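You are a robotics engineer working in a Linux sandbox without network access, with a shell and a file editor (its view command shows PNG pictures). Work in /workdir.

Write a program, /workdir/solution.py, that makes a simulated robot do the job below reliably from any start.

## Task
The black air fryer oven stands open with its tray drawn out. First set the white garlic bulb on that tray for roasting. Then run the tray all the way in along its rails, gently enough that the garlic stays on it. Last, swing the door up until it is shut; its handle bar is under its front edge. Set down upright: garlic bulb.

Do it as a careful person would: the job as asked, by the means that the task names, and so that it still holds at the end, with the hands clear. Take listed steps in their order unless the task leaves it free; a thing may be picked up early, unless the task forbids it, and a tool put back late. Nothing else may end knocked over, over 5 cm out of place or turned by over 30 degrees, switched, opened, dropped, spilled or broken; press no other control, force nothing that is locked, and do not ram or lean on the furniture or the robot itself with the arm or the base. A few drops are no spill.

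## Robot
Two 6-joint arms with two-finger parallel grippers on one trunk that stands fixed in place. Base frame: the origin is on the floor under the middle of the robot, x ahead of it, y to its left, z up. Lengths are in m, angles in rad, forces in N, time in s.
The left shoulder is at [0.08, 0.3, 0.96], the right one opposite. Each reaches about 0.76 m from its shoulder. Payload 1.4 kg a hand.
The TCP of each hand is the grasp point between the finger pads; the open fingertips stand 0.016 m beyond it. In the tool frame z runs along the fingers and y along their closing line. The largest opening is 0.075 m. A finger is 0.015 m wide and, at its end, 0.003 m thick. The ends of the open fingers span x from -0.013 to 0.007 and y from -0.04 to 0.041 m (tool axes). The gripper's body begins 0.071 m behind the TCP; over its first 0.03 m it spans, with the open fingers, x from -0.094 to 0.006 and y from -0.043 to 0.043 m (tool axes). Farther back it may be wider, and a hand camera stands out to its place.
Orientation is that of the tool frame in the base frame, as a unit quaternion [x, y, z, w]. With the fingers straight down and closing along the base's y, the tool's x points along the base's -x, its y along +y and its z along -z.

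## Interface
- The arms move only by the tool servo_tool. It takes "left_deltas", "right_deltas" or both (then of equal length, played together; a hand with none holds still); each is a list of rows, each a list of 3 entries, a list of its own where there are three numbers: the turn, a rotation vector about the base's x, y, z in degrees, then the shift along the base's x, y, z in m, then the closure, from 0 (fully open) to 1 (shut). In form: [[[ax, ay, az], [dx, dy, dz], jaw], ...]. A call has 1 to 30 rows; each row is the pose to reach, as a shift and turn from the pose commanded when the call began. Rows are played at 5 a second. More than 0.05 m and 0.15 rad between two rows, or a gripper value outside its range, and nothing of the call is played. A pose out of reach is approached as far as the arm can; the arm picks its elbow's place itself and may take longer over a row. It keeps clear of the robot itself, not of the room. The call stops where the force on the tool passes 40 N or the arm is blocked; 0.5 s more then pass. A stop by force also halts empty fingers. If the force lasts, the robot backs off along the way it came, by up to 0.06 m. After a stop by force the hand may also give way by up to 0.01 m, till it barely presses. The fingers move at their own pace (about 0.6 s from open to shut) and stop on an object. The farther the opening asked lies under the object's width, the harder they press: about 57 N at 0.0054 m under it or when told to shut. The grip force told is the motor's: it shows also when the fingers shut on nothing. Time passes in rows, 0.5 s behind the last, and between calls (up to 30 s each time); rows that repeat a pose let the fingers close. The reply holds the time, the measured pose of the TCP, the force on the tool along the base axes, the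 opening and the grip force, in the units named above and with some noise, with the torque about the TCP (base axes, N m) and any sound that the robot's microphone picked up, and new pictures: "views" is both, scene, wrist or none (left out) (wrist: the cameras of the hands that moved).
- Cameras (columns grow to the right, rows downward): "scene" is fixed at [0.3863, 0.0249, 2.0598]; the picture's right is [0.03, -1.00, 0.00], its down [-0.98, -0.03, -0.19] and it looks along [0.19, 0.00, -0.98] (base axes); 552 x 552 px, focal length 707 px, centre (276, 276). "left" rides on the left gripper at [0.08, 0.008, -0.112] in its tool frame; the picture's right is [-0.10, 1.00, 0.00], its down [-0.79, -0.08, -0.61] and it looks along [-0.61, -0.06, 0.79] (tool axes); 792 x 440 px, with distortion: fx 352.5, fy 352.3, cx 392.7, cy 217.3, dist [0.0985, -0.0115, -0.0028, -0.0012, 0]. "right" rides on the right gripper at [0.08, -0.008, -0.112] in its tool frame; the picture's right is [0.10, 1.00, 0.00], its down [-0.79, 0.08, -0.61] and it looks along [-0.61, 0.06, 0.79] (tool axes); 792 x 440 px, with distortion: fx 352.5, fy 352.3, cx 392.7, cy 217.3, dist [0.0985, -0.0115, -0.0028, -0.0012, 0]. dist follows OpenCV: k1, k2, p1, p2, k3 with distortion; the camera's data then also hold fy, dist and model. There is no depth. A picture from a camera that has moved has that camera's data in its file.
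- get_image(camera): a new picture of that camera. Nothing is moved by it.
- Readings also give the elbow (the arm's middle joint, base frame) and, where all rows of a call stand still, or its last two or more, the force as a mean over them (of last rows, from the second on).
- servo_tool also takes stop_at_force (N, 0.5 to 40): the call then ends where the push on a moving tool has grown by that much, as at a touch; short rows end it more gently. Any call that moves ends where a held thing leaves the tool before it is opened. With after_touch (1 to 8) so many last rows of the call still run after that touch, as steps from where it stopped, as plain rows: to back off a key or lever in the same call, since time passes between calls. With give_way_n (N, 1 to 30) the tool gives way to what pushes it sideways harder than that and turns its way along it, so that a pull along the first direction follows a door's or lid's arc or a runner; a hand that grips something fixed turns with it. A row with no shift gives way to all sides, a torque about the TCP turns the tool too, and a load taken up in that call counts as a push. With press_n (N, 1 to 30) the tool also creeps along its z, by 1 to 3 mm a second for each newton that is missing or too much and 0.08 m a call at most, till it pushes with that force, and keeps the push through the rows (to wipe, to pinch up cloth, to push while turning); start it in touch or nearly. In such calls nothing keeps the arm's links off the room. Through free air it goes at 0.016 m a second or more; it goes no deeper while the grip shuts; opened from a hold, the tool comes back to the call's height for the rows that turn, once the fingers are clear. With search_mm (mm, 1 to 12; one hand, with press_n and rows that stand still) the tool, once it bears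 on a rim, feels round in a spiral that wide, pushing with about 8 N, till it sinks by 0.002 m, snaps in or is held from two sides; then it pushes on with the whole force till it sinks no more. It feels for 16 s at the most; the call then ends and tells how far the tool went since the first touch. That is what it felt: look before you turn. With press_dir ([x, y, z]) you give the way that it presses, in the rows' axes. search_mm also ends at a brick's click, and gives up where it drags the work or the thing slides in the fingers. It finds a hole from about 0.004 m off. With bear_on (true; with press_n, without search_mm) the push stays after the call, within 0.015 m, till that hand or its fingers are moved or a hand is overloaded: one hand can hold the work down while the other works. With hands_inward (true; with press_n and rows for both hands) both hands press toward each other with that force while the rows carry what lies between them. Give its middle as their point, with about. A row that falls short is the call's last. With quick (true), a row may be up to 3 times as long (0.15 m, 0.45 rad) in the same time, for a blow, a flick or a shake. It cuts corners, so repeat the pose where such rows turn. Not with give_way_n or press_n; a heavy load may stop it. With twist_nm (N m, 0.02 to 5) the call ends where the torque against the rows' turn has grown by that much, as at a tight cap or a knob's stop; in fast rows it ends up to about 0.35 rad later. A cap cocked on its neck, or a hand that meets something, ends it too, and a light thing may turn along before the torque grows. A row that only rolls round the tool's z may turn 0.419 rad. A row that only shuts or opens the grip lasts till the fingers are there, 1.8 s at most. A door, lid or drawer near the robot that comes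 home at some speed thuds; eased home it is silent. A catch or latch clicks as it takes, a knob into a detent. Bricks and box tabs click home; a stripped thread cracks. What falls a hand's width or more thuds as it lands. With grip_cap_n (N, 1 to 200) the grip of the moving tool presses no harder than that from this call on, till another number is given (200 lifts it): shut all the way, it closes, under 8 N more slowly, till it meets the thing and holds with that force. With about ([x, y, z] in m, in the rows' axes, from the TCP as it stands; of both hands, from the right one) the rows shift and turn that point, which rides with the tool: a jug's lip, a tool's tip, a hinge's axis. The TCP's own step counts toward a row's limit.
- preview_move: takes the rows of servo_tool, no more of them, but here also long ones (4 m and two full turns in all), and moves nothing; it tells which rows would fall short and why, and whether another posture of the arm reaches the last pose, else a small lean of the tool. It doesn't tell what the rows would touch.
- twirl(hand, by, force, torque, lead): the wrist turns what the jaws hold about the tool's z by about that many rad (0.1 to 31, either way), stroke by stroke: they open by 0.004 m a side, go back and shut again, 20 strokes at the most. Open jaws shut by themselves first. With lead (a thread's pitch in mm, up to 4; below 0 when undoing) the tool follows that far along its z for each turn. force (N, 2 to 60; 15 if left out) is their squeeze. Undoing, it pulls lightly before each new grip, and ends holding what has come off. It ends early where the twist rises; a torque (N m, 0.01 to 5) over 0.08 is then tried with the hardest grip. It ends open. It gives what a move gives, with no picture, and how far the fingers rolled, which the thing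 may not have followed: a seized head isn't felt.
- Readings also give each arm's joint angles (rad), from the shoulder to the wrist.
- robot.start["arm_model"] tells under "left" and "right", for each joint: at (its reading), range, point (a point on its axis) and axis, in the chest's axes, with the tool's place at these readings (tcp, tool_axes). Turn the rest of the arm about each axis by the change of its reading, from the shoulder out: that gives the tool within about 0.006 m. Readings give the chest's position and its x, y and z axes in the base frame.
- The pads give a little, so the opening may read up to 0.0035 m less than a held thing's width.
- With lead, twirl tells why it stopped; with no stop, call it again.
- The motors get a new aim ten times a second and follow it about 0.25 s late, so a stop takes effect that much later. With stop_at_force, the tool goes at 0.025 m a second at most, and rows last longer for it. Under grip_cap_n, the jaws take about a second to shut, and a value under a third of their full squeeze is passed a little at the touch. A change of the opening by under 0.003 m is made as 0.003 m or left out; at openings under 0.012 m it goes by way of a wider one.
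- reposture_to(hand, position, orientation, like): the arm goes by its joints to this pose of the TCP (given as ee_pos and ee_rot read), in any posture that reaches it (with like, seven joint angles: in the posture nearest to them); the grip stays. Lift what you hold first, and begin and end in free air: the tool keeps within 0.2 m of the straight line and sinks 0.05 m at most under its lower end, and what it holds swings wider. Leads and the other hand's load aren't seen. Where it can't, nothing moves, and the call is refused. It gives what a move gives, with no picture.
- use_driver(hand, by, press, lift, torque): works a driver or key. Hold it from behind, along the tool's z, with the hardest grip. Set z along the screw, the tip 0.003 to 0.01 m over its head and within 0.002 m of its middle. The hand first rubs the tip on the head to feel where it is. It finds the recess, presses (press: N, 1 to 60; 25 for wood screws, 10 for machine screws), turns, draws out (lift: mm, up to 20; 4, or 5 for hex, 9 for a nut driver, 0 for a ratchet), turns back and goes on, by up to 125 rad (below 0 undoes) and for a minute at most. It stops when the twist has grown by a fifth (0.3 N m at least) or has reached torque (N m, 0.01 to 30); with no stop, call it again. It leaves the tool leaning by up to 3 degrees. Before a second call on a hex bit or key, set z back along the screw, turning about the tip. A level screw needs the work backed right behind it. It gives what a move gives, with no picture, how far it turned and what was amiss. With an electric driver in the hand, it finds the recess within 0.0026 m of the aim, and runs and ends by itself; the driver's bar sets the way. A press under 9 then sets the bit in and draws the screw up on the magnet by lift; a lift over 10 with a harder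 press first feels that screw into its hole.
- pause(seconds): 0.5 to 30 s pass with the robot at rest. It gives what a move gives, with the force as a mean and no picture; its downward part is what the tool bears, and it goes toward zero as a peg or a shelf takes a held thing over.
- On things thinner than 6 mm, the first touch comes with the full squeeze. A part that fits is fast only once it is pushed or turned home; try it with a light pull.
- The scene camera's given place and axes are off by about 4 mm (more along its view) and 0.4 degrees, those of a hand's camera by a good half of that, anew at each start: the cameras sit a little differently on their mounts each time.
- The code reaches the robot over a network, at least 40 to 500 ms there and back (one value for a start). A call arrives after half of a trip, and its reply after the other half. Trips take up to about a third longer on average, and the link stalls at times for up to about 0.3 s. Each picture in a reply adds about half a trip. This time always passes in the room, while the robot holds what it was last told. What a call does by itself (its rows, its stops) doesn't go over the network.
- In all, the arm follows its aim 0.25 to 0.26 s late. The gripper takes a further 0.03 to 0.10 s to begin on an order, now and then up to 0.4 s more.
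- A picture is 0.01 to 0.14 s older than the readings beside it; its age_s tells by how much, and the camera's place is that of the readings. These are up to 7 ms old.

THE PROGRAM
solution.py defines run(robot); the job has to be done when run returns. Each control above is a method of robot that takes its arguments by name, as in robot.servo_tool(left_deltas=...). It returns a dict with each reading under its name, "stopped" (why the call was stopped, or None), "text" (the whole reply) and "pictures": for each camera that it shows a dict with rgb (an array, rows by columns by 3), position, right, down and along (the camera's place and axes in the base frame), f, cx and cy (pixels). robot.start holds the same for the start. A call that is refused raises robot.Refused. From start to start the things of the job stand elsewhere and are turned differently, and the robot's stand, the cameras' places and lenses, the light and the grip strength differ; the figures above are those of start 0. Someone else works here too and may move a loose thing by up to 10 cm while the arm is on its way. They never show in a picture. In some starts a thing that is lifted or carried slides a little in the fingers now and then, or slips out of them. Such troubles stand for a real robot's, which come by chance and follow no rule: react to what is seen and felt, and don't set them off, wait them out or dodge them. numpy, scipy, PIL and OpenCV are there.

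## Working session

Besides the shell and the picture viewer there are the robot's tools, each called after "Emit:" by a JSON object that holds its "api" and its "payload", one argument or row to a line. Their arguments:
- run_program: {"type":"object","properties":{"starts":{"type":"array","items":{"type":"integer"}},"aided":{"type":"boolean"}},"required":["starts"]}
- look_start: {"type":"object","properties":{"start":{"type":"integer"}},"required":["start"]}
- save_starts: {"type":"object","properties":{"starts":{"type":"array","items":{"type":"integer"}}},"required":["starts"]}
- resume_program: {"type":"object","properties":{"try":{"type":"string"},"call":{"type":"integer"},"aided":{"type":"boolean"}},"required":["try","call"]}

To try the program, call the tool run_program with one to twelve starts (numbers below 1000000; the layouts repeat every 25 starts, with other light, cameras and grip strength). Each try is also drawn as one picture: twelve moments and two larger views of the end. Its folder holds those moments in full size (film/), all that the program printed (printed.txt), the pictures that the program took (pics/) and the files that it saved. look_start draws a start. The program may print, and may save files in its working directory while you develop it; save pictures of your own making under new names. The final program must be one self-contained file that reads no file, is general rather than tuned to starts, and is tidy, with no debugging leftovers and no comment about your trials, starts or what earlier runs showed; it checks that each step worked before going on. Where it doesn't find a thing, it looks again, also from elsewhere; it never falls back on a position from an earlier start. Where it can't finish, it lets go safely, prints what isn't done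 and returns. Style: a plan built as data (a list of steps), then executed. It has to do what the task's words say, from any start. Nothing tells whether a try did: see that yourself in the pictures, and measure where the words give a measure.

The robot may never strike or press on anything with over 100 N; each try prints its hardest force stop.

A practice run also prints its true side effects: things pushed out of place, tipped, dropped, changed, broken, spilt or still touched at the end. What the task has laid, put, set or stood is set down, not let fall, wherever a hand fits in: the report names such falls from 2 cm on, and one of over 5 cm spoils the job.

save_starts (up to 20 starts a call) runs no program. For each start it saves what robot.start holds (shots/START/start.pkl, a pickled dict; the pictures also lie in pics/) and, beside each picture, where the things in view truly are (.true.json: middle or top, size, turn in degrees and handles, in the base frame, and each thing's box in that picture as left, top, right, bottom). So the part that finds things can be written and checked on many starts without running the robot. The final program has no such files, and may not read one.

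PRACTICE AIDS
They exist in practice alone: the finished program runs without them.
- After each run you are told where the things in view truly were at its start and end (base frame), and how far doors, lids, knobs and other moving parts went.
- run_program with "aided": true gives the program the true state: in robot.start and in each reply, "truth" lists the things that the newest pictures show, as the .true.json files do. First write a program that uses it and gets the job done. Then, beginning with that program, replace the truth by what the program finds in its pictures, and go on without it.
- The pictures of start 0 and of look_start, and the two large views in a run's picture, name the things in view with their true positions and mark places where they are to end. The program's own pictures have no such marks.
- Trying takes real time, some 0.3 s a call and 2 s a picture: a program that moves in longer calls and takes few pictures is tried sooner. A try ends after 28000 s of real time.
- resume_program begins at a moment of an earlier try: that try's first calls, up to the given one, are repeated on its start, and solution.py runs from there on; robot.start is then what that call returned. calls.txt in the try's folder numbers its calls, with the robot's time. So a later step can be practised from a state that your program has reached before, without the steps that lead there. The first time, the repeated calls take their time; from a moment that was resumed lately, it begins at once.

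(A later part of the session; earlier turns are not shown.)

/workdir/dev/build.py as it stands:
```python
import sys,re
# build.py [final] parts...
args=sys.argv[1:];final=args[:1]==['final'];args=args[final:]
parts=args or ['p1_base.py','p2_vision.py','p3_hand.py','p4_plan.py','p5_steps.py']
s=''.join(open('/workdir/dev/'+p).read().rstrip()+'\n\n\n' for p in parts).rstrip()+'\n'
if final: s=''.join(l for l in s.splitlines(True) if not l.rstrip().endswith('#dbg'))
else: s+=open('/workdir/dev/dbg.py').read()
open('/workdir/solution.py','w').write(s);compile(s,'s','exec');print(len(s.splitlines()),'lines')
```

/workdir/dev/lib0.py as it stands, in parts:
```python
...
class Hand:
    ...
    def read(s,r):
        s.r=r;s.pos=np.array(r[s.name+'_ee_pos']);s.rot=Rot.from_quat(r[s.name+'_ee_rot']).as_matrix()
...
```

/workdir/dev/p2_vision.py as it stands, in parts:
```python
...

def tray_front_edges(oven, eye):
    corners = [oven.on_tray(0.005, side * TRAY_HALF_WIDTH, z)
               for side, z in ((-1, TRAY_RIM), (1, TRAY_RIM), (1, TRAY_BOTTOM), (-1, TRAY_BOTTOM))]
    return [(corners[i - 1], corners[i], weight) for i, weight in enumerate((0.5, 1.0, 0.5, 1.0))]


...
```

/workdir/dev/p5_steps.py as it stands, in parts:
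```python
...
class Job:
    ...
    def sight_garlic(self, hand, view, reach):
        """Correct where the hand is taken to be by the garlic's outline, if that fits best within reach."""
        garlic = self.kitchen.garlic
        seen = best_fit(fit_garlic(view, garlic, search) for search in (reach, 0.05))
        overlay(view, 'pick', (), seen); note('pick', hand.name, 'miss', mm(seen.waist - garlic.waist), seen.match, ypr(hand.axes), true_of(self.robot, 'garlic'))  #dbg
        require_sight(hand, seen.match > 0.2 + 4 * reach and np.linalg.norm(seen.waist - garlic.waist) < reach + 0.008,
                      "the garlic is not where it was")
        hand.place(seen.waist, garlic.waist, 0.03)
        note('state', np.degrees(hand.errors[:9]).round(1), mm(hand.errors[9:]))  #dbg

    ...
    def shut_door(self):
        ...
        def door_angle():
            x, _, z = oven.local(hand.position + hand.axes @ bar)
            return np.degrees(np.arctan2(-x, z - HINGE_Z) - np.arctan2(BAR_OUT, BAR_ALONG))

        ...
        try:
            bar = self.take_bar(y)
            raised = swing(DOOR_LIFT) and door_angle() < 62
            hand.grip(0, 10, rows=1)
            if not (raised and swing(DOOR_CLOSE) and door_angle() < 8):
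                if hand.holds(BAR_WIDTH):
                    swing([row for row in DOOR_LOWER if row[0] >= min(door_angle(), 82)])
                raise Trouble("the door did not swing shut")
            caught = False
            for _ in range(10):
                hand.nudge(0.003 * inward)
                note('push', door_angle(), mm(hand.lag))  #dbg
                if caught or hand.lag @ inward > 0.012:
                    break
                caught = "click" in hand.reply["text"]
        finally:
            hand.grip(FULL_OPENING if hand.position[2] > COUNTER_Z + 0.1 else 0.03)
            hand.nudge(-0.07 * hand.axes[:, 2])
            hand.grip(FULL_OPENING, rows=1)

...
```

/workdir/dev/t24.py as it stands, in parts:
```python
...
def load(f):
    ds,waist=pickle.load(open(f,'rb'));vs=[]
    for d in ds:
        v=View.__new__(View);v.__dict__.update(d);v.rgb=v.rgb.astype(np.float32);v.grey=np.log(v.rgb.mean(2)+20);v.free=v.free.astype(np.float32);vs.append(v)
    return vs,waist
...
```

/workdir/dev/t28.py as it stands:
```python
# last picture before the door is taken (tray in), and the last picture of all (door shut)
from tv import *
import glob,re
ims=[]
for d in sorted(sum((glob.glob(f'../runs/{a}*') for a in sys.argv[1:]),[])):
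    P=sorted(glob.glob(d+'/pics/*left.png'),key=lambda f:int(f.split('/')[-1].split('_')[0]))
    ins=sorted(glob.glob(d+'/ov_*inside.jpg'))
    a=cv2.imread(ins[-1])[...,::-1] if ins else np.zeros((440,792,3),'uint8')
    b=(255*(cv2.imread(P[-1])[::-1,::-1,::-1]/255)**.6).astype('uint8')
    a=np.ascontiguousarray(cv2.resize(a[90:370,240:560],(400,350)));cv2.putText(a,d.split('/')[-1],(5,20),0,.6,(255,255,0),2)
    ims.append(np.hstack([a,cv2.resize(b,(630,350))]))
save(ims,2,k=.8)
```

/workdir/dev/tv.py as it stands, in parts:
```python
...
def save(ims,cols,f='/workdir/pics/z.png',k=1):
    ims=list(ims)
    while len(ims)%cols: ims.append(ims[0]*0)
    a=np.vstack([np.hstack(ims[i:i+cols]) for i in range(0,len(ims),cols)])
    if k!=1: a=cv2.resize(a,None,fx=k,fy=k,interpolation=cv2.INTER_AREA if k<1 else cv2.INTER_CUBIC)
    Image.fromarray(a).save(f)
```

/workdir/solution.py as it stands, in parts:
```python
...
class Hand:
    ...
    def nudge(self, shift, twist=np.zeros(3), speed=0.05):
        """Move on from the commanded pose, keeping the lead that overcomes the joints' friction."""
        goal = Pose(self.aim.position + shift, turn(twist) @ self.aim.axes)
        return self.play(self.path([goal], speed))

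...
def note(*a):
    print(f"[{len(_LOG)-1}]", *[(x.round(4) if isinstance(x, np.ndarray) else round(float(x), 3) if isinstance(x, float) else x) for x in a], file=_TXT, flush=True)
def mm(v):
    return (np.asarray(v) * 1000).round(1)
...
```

```bash
cd /workdir/dev; for s in 57 58; do echo == $s; grep -v -E '^    c|agree|state|level|lag|rough|down|push|swing|\] in ' ../runs/035_start$s/notes.txt | awk '/DROP/{f=1} f' | head -60 | cut -c1-200; done; python3 t28.py 035
```

```text
== 57
[41] DROP ((-0.07, 0.05, 0.118), -80)
[45] TROUBLE experiment
[47] survey (array([772. , 116.8, 914. ]), np.float64(0.0)) [ 743.4  171.3 1014. ] 0.8 [([0.744, 0.178, 1.011], 123)]
[53] lies [(124, 50, 0.676), (124, 40, 0.668), (124, 60, 0.661)]
[53] inspect left [-34, 13] 124.0 50.0 0.574 [([0.744, 0.178, 1.011], 123)]
[53] carry left 0.006 -0.028 [-10.6  26.   -0. ] [-2.  0.  5.] [-229.  -330.    24.2] [-22.7  20.    0. ] 120.907
[56] pick left miss [ 0.6  6.3 -1.1] 0.539 [-10.3  27.   -0. ] [([0.744, 0.178, 1.011], 123)]
[56] carry! left 0.006 -0.024 [-10.6  26.   -0. ] [-2.  0.  5.] [-229.  -330.    24.1] [-22.7  22.    0. ] 121.971
[60] pick left miss [-0.6  0.7 -3.6] 0.449 [-10.7  25.4  -0. ] [([0.744, 0.178, 1.011], 123)]
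[62] grasp [-3.1 -0.2  4.7]
[63] gripped [-6.9 -0.   2.7] 0.049
[80] survey (array([772. , 116.8, 914. ]), np.float64(0.0)) [ 549.7 -219.1  935. ] 0.647 [([0.553, -0.211, 0.932], 105)]
[86] lies [(108, 30, 0.584), (108, 40, 0.561), (124, -10, 0.556)]
[86] inspect right [-46, 33] 108.0 30.0 0.514 [([0.553, -0.211, 0.932], 105)]
[86] carry right 0.014 -0.005 [-6.3 54.   0. ] [-2.  0.  5.] [-229. -350.   25.] [79.9 54.   0. ] 108.0
[89] pick right miss [ 3.8 -1.  -6.5] 0.636 [-5.9 53.7  0.2] [([0.553, -0.211, 0.932], 105)]
[89] carry! right 0.014 -0.002 [-6.3 54.   0. ] [-2.  0.  5.] [-229. -350.   25.] [79.9 54.   0. ] 108.0
[93] pick right miss [ 3.9 -2.4 -2.9] 0.602 [-6.3 54.   0.3] [([0.553, -0.211, 0.932], 105)]
[95] grasp [-3.   0.   4.4]
[96] gripped [-0.9 -0.   4.2] 0.048
[110] survey (array([772. , 116.8, 914. ]), np.float64(0.0)) [ 545.4 -232.4  935. ] 0.671 [([0.539, -0.224, 0.932], 105)]
[116] lies [(108, 120, 0.6), (108, 130, 0.541), (108, 110, 0.537)]
[116] inspect right [-32, 31] 108.0 120.0 0.526 [([0.539, -0.224, 0.932], 105)]
[116] carry right 0.014 0.007 [ -60.1   50.  -180. ] [-2.  0.  5.] [-229. -270.   21.] [16.9 22.   0. ] 0.067
[119] pick right miss [-2.   2.1  2. ] 0.718 [ -57.9   50.6 -176. ] [([0.539, -0.224, 0.932], 105)]
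[119] carry! right 0.014 0.01 [ -60.1   50.  -180. ] [-2.  0.  5.] [-229. -270.   21.] [16.9 22.   0. ] 0.067
[122] pick right miss [ 0.5 -2.2  1. ] 0.702 [-60.3  50.2 179.1] [([0.539, -0.224, 0.932], 105)]
[125] grasp [-0.9 -1.4  3. ]
[126] gripped [-1.9 -0.   5.4] 0.051
[142] survey (array([772. , 116.8, 914. ]), np.float64(0.0)) [ 543.7 -155.3  935. ] 0.701 [([0.542, -0.153, 0.943], 0)]
[142] carry left 0.014 0.018 [-27.3  36.    0. ] [-2.  0.  5.] [-83.  50. 100.] [-12.  36.   0.] 0.0
[145] pick left miss [ 0.3 -9.5  4.8] 0.605 [-27.4  35.9  -0.5] [([0.542, -0.153, 0.943], 0)]
[145] carry! left 0.014 0.02 [-27.3  34.    0. ] [-2.  0.  5.] [-83.  50. 100.] [-12.  34.  -0.] 0.0
[149] pick left miss [0.8 2.4 0. ] 0.545 [-27.6  34.    0.1] [([0.542, -0.153, 0.943], 0)]
[151] grasp [-1.9 -0.3  4.6]
[152] gripped [-1.4 -0.   4.6] 0.048
[168] survey (array([772. , 116.8, 914. ]), np.float64(0.0)) [ 686.6  164.6 1014. ] 0.813 [([0.685, 0.166, 1.023], 0)]
[174] lies [(0, 0, 0.734), (124, -20, 0.569), (124, -10, 0.554)]
[174] inspect left [-52, 19] 0.0 0.0 0.651 [([0.685, 0.166, 1.023], 0)]
[177] sight shift [ 1.9 -0.6  4.4] 0.596
[181] sight shift [ 2.7 -0.8 -0.8] 0.721
[198] inside [-3.5  0.1 -2.5] 0.601 [([0.855, 0.166, 1.023], 0)] [0.0]
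[201] sight shift [-0.8 -1.6  0.1] 0.557
[212] bar 4.4 0.014 [-243.9   -4.7   14. ]
  HEARD ['heard: click']
[228] door [-1.  -4.5 -1.9] 0.765 [0.0]
== 58
[45] DROP ((-0.07, 0.05, 0.118), -80)
[49] TROUBLE experiment
[51] survey (array([772.9, 167.2, 914. ]), np.float64(0.0)) [ 710.   188.7 1014. ] 0.748 [([0.709, 0.19, 1.023], 0)]
[57] lies [(0, 0, 0.679), (124, -10, 0.526), (124, -20, 0.523)]
[57] inspect left [-41, 22] 0.0 0.0 0.566 [([0.709, 0.19, 1.023], 0)]
[57] carry left 0.009 0.011 [-9.7 30.   0. ] [-2.  0.  5.] [-96.    0.  100.8] [-12.2  34.    0. ] 4.0
[60] pick left miss [18.1 46.2 21.5] 0.189 [-9.9 31.2 -0. ] [([0.672, 0.112, 1.023], 0)]
[60] TROUBLE the garlic is not where it was
[62] survey (array([772.9, 167.2, 914. ]), np.float64(0.0)) [ 671.9  111.  1014. ] 0.755 [([0.672, 0.112, 1.023], 0)]
[68] lies [(0, 0, 0.66), (60, 160, 0.496), (124, -20, 0.492)]
[68] inspect left [-49, 14] 0.0 0.0 0.515 [([0.672, 0.112, 1.023], 0)]
[68] carry left 0.014 0.018 [-17.2  34.    0. ] [-2.  0.  5.] [-83.  50. 100.] [-7.5 34.   0. ] 0.0
[71] pick left miss [0.  2.5 4.6] 0.577 [-16.9  34.8   0. ] [([0.672, 0.112, 1.023], 0)]
[71] carry! left 0.013 0.019 [-17.2  34.    0. ] [-2.  0.  5.] [-83.  50. 100.] [-7.5 34.   0. ] 0.0
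[75] pick left miss [ 0.4 -0.2 -0.4] 0.56 [-17.2  33.9   0.1] [([0.672, 0.112, 1.023], 0)]
[77] grasp [-2.9  0.8  4.2]
[78] gripped [-7.6  0.   1.2] 0.049
[93] survey (array([772.9, 167.2, 914. ]), np.float64(0.0)) [ 695.1  218.2 1014. ] 0.75 [([0.695, 0.219, 1.023], 0)]
[99] lies [(0, 0, 0.645), (124, -10, 0.509), (60, 170, 0.495)]
[99] inspect left [-39, 24] 0.0 0.0 0.502 [([0.695, 0.219, 1.023], 0)]
[102] sight shift [ 3.9  1.5 -3.8] 0.561
[106] sight shift [-0.2  0.2  0.2] 0.66
[120] inside [-10.3  -4.9   1.4] 0.553 [([0.864, 0.219, 1.023], 0)] [0.0]
[123] sight shift [-0.8 -2.6 -2.2] 0.584
[134] bar 7.7 0.014 [-246.8   -6.9   18. ]
  HEARD ['heard: click']
[151] door [-2.1 -5.6  2.5] 0.712 [0.0]
```

View /workdir/pics/z.png

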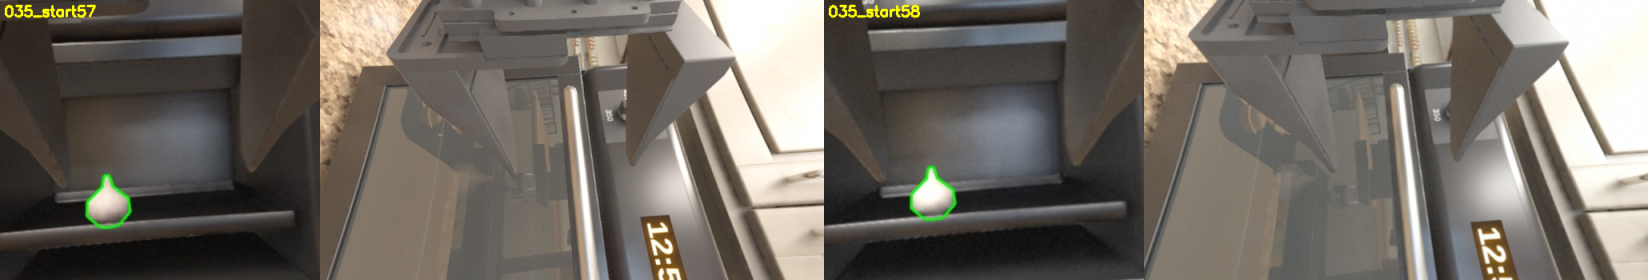

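```bash
cd /workdir/dev; python3 build.py; sed -n 60,66p ../runs/034_start58/calls.txt | cut -c1-150; sed -n 44,49p ../runs/034_start57/calls.txt | cut -c1-150
```

```text
1429 lines
60 123.0 s servo_tool
61 127.4 s servo_tool
62 128.5 s servo_tool
63 132.9 s servo_tool
64 134.0 s servo_tool
65 135.2 s servo_tool
66 139.3 s servo_tool
44 74.4 s servo_tool
45 77.8 s servo_tool
46 78.6 s servo_tool
47 82.6 s servo_tool
48 83.4 s servo_tool
49 84.2 s servo_tool
```

Emit:
{"api": "resume_program", "payload": {
  "try": "034_start58",
  "call": 62,
  "aided": true
}}

```text
start 58: the program ran to its end; ended at 269 s after 68 calls; force stops 0; side effects: none; picture: runs/036_start58/film.png
truly, at the start (base frame, m): garlic bulb middle [0.654, -0.155, 0.943], turned 156.0 degrees; air fryer oven tray top [0.745, 0.17, 0.993], turned -90.0 degrees; air fryer oven tray middle [0.745, 0.17, 0.993], slid to 0.17 (shut 0.0, open 0.17); air fryer oven door middle [0.642, 0.17, 0.948], turned to 81.8 degrees (shut 0.0, open 88.0); hulled strawberry middle [0.512, -0.28, 0.932], turned -180.0 degrees; fruit tartlet middle [0.53, 0.4, 0.933]; snack tray middle [0.585, 0.43, 0.925], turned -176.0 degrees; fruit tartlet middle [0.55, 0.5, 0.933]; fruit tartlet middle [0.6, 0.43, 0.933]; fruit tartlet middle [0.63, 0.351, 0.932]; fruit tartlet middle [0.63, 0.51, 0.933]; can drawer middle [0.744, -0.11, 0.746], slid to 0.0 (shut 0.0, open 0.432)
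truly, at the end (base frame, m): air fryer oven door middle [0.768, 0.17, 1.066], turned to 0.2 degrees (shut 0.0, open 88.0); hulled strawberry middle [0.512, -0.28, 0.932], turned -180.0 degrees; fruit tartlet middle [0.53, 0.4, 0.933]; snack tray middle [0.585, 0.43, 0.925], turned -176.0 degrees; fruit tartlet middle [0.63, 0.35, 0.933]; fruit tartlet middle [0.6, 0.43, 0.933]; fruit tartlet middle [0.55, 0.5, 0.933]; fruit tartlet middle [0.63, 0.51, 0.933]
truly, parts that move: air fryer oven tray slides from 0 (shut) to 170 (open) mm: 170 at the start, -0 to 170 on the way, 0 at the end; air fryer oven door turns from 0 (shut) to 88 (open) degrees: 81.8 at the start, 0.2 to 81.9 on the way, 0.2 at the end; can drawer slides from 0 (shut) to 432 (open) mm: 0 at the start, 0 to 0 on the way, 0 at the end; air fryer oven dial turns from 0 (shut) to 270 (open) degrees: 0 at the start, 0 to 0 on the way, 0 at the end; utensil top drawer slides from 0 (shut) to 432 (open) mm: 0 at the start, 0 to 0 on the way, 0 at the end
Done.
```

Emit:
{"api": "resume_program", "payload": {
  "try": "034_start57",
  "call": 46,
  "aided": true
}}

```text
start 57: the program ran to its end; ended at 488 s after 208 calls; force stops 0; side effects: none; picture: runs/037_start57/film.png
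truly, at the start (base frame, m): garlic bulb middle [0.62, -0.114, 0.943], turned -53.0 degrees; air fryer oven tray top [0.745, 0.12, 0.993], turned -90.0 degrees; air fryer oven tray middle [0.745, 0.12, 0.993], slid to 0.17 (shut 0.0, open 0.17); air fryer oven door middle [0.642, 0.12, 0.948], turned to 81.8 degrees (shut 0.0, open 88.0); fruit tartlet middle [0.53, 0.35, 0.933]; hulled strawberry middle [0.66, -0.33, 0.932], turned -180.0 degrees; fruit tartlet middle [0.55, 0.45, 0.933]; snack tray middle [0.585, 0.38, 0.925], turned -176.0 degrees; fruit tartlet middle [0.6, 0.38, 0.933]; fruit tartlet middle [0.63, 0.301, 0.932]; fruit tartlet middle [0.63, 0.46, 0.933]; can drawer middle [0.744, -0.16, 0.746], slid to 0.0 (shut 0.0, open 0.432)
truly, at the end (base frame, m): air fryer oven door middle [0.769, 0.12, 1.066], turned to 0.0 degrees (shut 0.0, open 88.0); fruit tartlet middle [0.53, 0.35, 0.933]; snack tray middle [0.585, 0.38, 0.925], turned -176.0 degrees; fruit tartlet middle [0.55, 0.45, 0.933]; fruit tartlet middle [0.6, 0.38, 0.933]; fruit tartlet middle [0.63, 0.3, 0.933]; hulled strawberry middle [0.66, -0.33, 0.932], turned -180.0 degrees; fruit tartlet middle [0.63, 0.46, 0.933]
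truly, parts that move: air fryer oven tray slides from 0 (shut) to 170 (open) mm: 170 at the start, -0 to 170 on the way, 0 at the end; air fryer oven door turns from 0 (shut) to 88 (open) degrees: 81.8 at the start, -0 to 81.9 on the way, 0 at the end; can drawer slides from 0 (shut) to 432 (open) mm: 0 at the start, 0 to 0 on the way, 0 at the end; air fryer oven dial turns from 0 (shut) to 270 (open) degrees: 0 at the start, 0 to 0 on the way, 0 at the end; utensil top drawer slides from 0 (shut) to 432 (open) mm: 0 at the start, 0 to 0 on the way, 0 at the end
Done.
```

```bash
cd /workdir/dev; for s in 036_start58 037_start57; do echo == $s; grep -v -E '^    c|agree|state|level|lag|rough|down|swing|\] in |lies' ../runs/$s/notes.txt | head -42 | cut -c1-170; done; grep -E 'push|HEARD' ../runs/036_start58/notes.txt | tail -6;  grep -E 'push|HEARD' ../runs/034_start54/notes.txt | tail -6; python3 t28.py 036 037
```

```text
== 036_start58
[0] resumed ['stopped', 'text', 'time', 'left_ee_pos', 'left_ee_rot', 'left_wrist_force', 'left_mean force', 'left_moment', 'left_gripper_width', 'left_grip_force', 'left
[1] survey (array([772.8, 167.2, 914. ]), np.float64(0.0)) [ 768.2  221.4 1014. ] 0.677 [([0.768, 0.222, 1.023], 0)]
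[2] survey (array([772.8, 167.2, 914. ]), np.float64(0.0)) [ 768.2  221.2 1014. ] 0.678 [([0.768, 0.222, 1.023], 0)]
[8] inspect left [-30, 17] 0.0 0.0 0.576 [([0.768, 0.222, 1.023], 0)]
[11] sight shift [-0.5  1.6 -1.6] 0.559
[15] sight shift [-7.1  4.6  3.2] 0.675
[21] push 0.008 [5.2 5.3 3.5]
[22] push 0.011 [5.4 5.  3.8]
[23] push 0.013 [5.6 5.  3.7]
[24] push 0.017 [4.8 5.2 3.5]
[25] push 0.02 [5.3 5.2 3.5]
[26] push 0.022 [6.4 4.6 3.3]
[27] push 0.026 [5.5 4.6 3.4]
[28] push 0.028 [6.2 4.5 2.9]
[29] push 0.029 [8.  4.5 2.9]
[30] push 0.029 [11.1  6.9  2.7]
[31] push 0.029 [14.1  7.4  2.6]
[36] inside [10.6 -4.9 -0.6] 0.51 [([0.937, 0.222, 1.023], 0)] [0.0]
[39] sight shift [ 7.1 -6.4 -2.5] 0.549
[47] bar 8.6 0.014 [-247.6   -6.7   18.4]
[52] push 2.465 [5.  3.3 0.1]
[53] push 2.058 [ 6.3  3.7 -0.1]
[54] push 1.221 [ 5.9  3.4 -0.8]
[55] push 0.504 [ 6.   3.2 -1.5]
[56] push -0.171 [ 6.2  3.2 -1.8]
  HEARD ['heard: click']
[57] push -1.143 [ 5.3  3.6 -3. ]
[58] push -1.597 [ 6.4  3.1 -3. ]
[65] door [ 5.4 -2.6  2.1] 0.694 [0.2]
== 037_start57
[0] resumed ['stopped', 'text', 'time', 'left_ee_pos', 'left_ee_rot', 'left_wrist_force', 'left_mean force', 'left_moment', 'left_gripper_width', 'left_grip_force', 'left
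[1] survey (array([772. , 116.8, 914. ]), np.float64(0.0)) [ 764.7  149.8 1014. ] 0.788 [([0.766, 0.156, 1.011], 123)]
[2] survey (array([772. , 116.8, 914. ]), np.float64(0.0)) [ 764.8  149.8 1014. ] 0.788 [([0.766, 0.156, 1.011], 123)]
[8] inspect left [-28, 4] 124.0 50.0 0.595 [([0.766, 0.156, 1.011], 123)]
[10] survey (array([772. , 116.8, 914. ]), np.float64(0.0)) [ 764.7  149.8 1014. ] 0.796 [([0.766, 0.156, 1.011], 123)]
[16] inspect left [-28, 4] 124.0 50.0 0.605 [([0.766, 0.156, 1.011], 123)]
[16] carry left -0.01 -0.09 [-12.  24.  -0.] [-2.  0.  5.] [-229.  -330.    24.3] [-14.7  16.    0. ] 119.972
[19] pick left miss [-6.   0.4 -6.5] 0.588 [-11.7  24.1   0.4] [([0.766, 0.156, 1.011], 123)]
[19] carry left -0.005 -0.068 [-12.  24.  -0.] [-2.  0.  5.] [-229.  -330.    23.9] [-22.7  22.    0. ] 123.043
[22] pick left miss [ 0.2 -0.7  1.1] 0.526 [-11.7  25.4   0.5] [([0.766, 0.156, 1.011], 123)]
[22] carry left -0.005 -0.067 [-12.  24.  -0.] [-2.  0.  5.] [-229.  -330.    23.9] [-22.7  22.    0. ] 123.043
[25] pick left miss [-0.7 -0.9 -0.1] 0.537 [-11.6  25.3   0.7] [([0.766, 0.156, 1.011], 123)]
[25] carry left -0.005 -0.067 [-12.  24.  -0.] [-2.  0.  5.] [-229.  -330.    23.9] [-22.7  22.    0. ] 123.043
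[28] pick left miss [0.3 0.4 0.2] 0.538 [-11.5  25.4   0.7] [([0.766, 0.156, 1.011], 123)]
[28] carry! left -0.005 -0.068 [-12.  24.  -0.] [-2.  0.  5.] [-229.  -330.    23.9] [-22.7  22.    0. ] 123.043
[32] pick left miss [-0.8  0.1 -2.8] 0.45 [-12.1  23.7  -0.3] [([0.766, 0.156, 1.011], 123)]
[36] grasp [-5.7 -0.1 12.6]
[37] gripped [-7.9 -0.   7.8] 0.046
[53] survey (array([772. , 116.8, 914. ]), np.float64(0.0)) [ 556.3 -215.1  935. ] 0.701 [([0.559, -0.207, 0.932], 105)]
[59] inspect right [-30, 33] 108.0 30.0 0.5 [([0.559, -0.207, 0.932], 105)]
[59] carry right 0.014 -0.005 [-6. 54. -0.] [-2.  0.  5.] [-229. -350.   25.] [79.9 54.   0. ] 108.0
[62] pick right miss [  7.5   2.8 -10.1] 0.644 [-6.2 54.   0.2] [([0.559, -0.207, 0.932], 105)]
[62] carry! right 0.014 -0.002 [-6. 54. -0.] [-2.  0.  5.] [-229. -350.   25.] [79.9 54.   0. ] 108.0
[66] pick right miss [ 4.2 -2.2 -2.7] 0.592 [-7.1 53.9 -0.3] [([0.559, -0.207, 0.932], 105)]
[70] grasp [-3.1  0.3  1.7]
[71] gripped [-3.   0.   1.5] 0.046
[86] survey (array([772. , 116.8, 914. ]), np.float64(0.0)) [ 550.5 -242.8  935. ] 0.651 [([0.543, -0.233, 0.932], 105)]
[92] inspect right [-49, 22] 108.0 110.0 0.481 [([0.543, -0.233, 0.932], 105)]
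[92] carry right 0.014 0.007 [-69.4  50.  180. ] [-2.  0.  5.] [-229.  -270.    21.1] [16.9 22.   0. ] 0.607
[95] pick right miss [-5.2  2.5 -0.1] 0.632 [ -54.3   50.6 -159.6] [([0.543, -0.233, 0.932], 105)]
[95] carry! right 0.014 0.009 [-69.4  50.  180. ] [-2.  0.  5.] [-229.  -270.    21.1] [16.9 22.   0. ] 0.607
[99] pick right miss [-0.3 -2.2 -0.2] 0.549 [ -65.9   50.2 -175.9] [([0.543, -0.233, 0.932], 105)]
[103] grasp [ 0.5 -0.   3.1]
[104] gripped [-1.4 -0.   3.6] 0.05
[120] survey (array([772. , 116.8, 914. ]), np.float64(0.0)) [ 542.9 -157.2  935. ] 0.716 [([0.542, -0.155, 0.943], 0)]
[120] carry left 0.014 0.018 [-27.4  34.    0. ] [-2.  0.  5.] [-83.   0. 100.] [-16.2  34.   -0. ] 0.0
[123] pick left miss [  2.9 -10.2   7. ] 0.594 [-25.8  33.7   1.3] [([0.542, -0.155, 0.943], 0)]
[123] carry! left 0.014 0.02 [-27.4  34.    0. ] [-2.  0.  5.] [-83.  50. 100.] [-12.  34.  -0.] 0.0
[126] pick left miss [ 1.8  1.6 -0.7] 0.584 [-27.9  33.6  -0.3] [([0.542, -0.155, 0.943], 0)]
[128] grasp [-1.8 -1.1  5.5]
[129] gripped [-1.4 -0.   5.3] 0.047
[146] survey (array([772. , 116.8, 914. ]), np.float64(0.0)) [ 688.2  163.2 1014. ] 0.817 [([0.686, 0.164, 1.023], 0)]
[54] push 1.221 [ 5.9  3.4 -0.8]
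[55] push 0.504 [ 6.   3.2 -1.5]
[56] push -0.171 [ 6.2  3.2 -1.8]
  HEARD ['heard: click']
[57] push -1.143 [ 5.3  3.6 -3. ]
[58] push -1.597 [ 6.4  3.1 -3. ]
[101] push 2.174 [2.7 2.6 3.5]
[102] push 1.503 [3.  2.4 2.9]
[103] push 0.656 [2.7 2.5 1.5]
  HEARD ['heard: click']
[104] push -0.179 [2.1 2.4 1.5]
[105] push -0.476 [3.9 2.6 1.1]
```

View /workdir/pics/z.png

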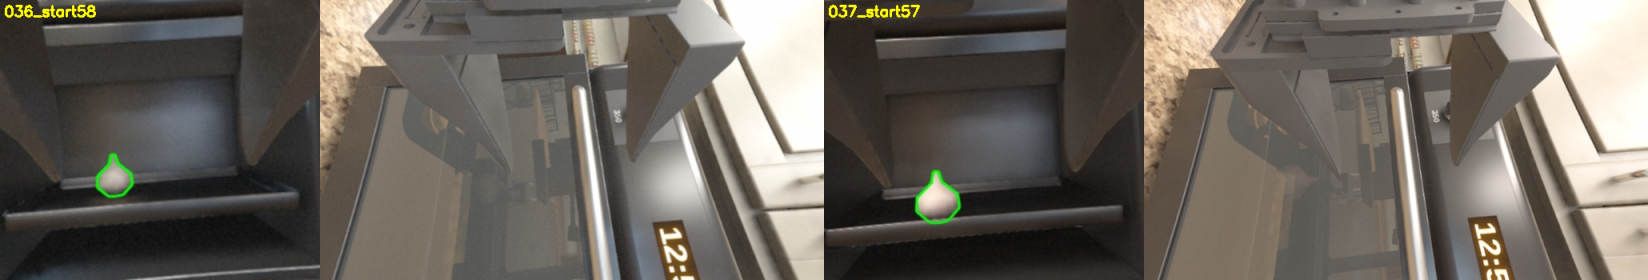

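```bash
cd /workdir/dev; python3 - <<'E'
def sub(f,a,b):
    s=open(f).read();assert s.count(a)==1,(f,a);open(f,'w').write(s.replace(a,b))
sub('p5_steps.py','''            caught = False
            for _ in range(10):
                hand.nudge(0.003 * inward)
                note('push', door_angle(), mm(hand.lag))  #dbg
                if caught or hand.lag @ inward > 0.012:
                    break
                caught = "click" in hand.reply["text"]
''','''            presses = 11
            while presses and hand.lag @ inward < 0.012:
                hand.nudge(0.003 * inward)
                note('push', door_angle(), mm(hand.lag))  #dbg
                presses = min(presses - 1, 2) if "click" in hand.reply["text"] else presses - 1
''')
sub('p5_steps.py','''        """Correct where the hand is taken to be by the garlic's outline, if that fits best within reach."""
''','''        """Correct where the hand is taken to be by the garlic's outline, if that fits best within reach.

        The wider the reach, the likelier a chance match, so the better the outline has to fit.
        """
''')
E
grep -h -E 'push|HEARD|swing' ../runs/033_*/notes.txt | grep -A1 swing | grep -E 'swing True [-0-9]\.|push' | cut -c1-70 | head -30
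python3 build.py final; cd ..; awk 'length>120{print FILENAME": "FNR": "length}' solution.py; python3 -m pyflakes solution.py 2>&1 | head; grep -n -E 'note\(|overlay|dbg|truth|open\(' solution.py
python3 - <<'E'
import ast,re,collections
s=open('/workdir/solution.py').read();t=ast.parse(s)
words=collections.Counter(re.findall(r'[A-Za-z_]\w*',s))
names=set()
for n in ast.walk(t):
    if isinstance(n,(ast.FunctionDef,ast.ClassDef)): names.add(n.name)
    if isinstance(n,ast.Name) and isinstance(n.ctx,ast.Store): names.add(n.id)
    if isinstance(n,ast.Attribute) and isinstance(n.ctx,ast.Store): names.add(n.attr)
    if isinstance(n,ast.alias): names.add(n.asname or n.name)
    if isinstance(n,ast.arg): names.add(n.arg)
print('used once:',[n for n in names if words[n]<2])
for f in ast.walk(t):
    if isinstance(f,ast.FunctionDef):
        st={n.id for n in ast.walk(f) if isinstance(n,ast.Name) and isinstance(n.ctx,ast.Store)}|{a.arg for a in f.args.args}
        ld={n.id for n in ast.walk(f) if isinstance(n,ast.Name) and isinstance(n.ctx,ast.Load)}
        if st-ld-{'_','self'}: print(f.name,st-ld-{'_','self'})
E
```

```text
[77] swing True 2.576 0.014 [ 2.6  0.8 -0.3]
[78] push 1.82 [ 2.4  0.3 -0.6]
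[101] swing True 3.416 0.014 [5.5 5.6 2. ]
[102] push 2.534 [4.9 5.4 1.4]
[104] swing True 2.916 0.014 [3.2 1.6 3.1]
[105] push 2.225 [3.4 2.1 2.4]
[138] swing True 2.293 0.014 [1.2 2.1 0.3]
[139] push 1.572 [ 1.2  2.2 -0.2]
[104] swing True 2.816 0.014 [ 3.8  4.3 -1.7]
[105] push 2.18 [ 4.3  4.2 -2.7]
[100] swing True 2.684 0.014 [ 1.8 -1.1  4.1]
[101] push 1.989 [ 1.9 -0.9  3.7]
[120] swing True 2.48 0.014 [1.  0.  4.2]
[121] push 1.952 [1.9 1.1 3.6]
[102] swing True 2.578 0.014 [ 1.4 -0.7  4. ]
[103] push 1.803 [ 1.2 -0.5  3.5]
[104] swing True 2.62 0.014 [ 1.1 -1.5  5.9]
[105] push 1.761 [ 0.6 -2.1  5.4]
[164] swing True 2.423 0.014 [0.5 0.7 5.4]
[165] push 1.675 [0.5 0.1 4.6]
[293] swing True 2.678 0.014 [2.1 0.4 3.1]
[294] push 1.915 [2.  0.6 2.4]
[121] swing True 2.566 0.014 [2.1 0.6 1.6]
[122] push 1.766 [1.9 0.7 0.7]
1347 lines
python3.13: No module named pyflakes
used once: []
tray_front_edges {'eye'}
```

```bash
cd /workdir/dev; sed -i 's/^def tray_front_edges(oven, eye):/def tray_front_edges(oven, _eye):/' p2_vision.py; python3 build.py final; md5sum ../solution.py; ls ../runs/033_start70/pics | tail -5; cat $(ls ../runs/033_start70/pics/*.json | tail -1) | head -c 600; ls ../runs/033_start70 ../runs/033_start70/film | grep -v -E 'ov_|lie_'
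cat > t31.py <<'E'
# final build: last upright-hand picture (tray in) and last picture of all (door shut)
from tv import *
import glob
ims=[]
for d in sorted(sum((glob.glob(f'../runs/{a}*') for a in sys.argv[1:]),[]),key=lambda d:(d[:11],int(d.split('start')[1]))):
    P=sorted(glob.glob(d+'/pics/*left.png'),key=lambda f:int(f.split('/')[-1].split('_')[0]))
    def cam(f): return json.load(open(f[:-4]+'.json'))
    U=[f for f in P if abs(cam(f)['right'][2])<.3]
    g=lambda f,p:(255*(cv2.imread(f)[::-1,::-1,::-1]/255)**p).astype('uint8')
    a=np.ascontiguousarray(cv2.resize(g(U[-1],.8)[110:360,230:570],(340,250)));cv2.putText(a,d.split('/')[-1],(5,20),0,.6,(255,255,0),2)
    ims.append(np.hstack([a,cv2.resize(g(P[-1],.6)[:,150:700],(312,250))]))
save(ims,3,k=.8)
E
python3 t31.py 033 && echo ok
```

```text
1347 lines
941c2fc8e114b20b4b140a920bcd4ec0  ../solution.py
079_left.png
112_left.json
112_left.png
113_left.json
113_left.png
{"position": [0.5488, 0.1319, 1.1464], "right": [-0.0186, 0.125, -0.9919], "down": [-0.3932, 0.9113, 0.1222], "along": [0.9193, 0.3924, 0.0322], "f": 352.5, "cx": 392.7, "cy": 217.3, "fy": 352.3, "dist": [0.0985, -0.0115, -0.0028, -0.0012, 0], "model": "radial", "age_s": 0.118}../runs/033_start70:
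calls.txt
film
film.png
log.pkl
notes.txt
pics
printed.txt
solution.py

../runs/033_start70/film:
00_0s.png
01_7s.png
02_26s.png
03_42s.png
04_57s.png
05_68s.png
06_99s.png
07_114s.png
08_140s.png
09_156s.png
10_187s.png
11_201s.png
ok
```

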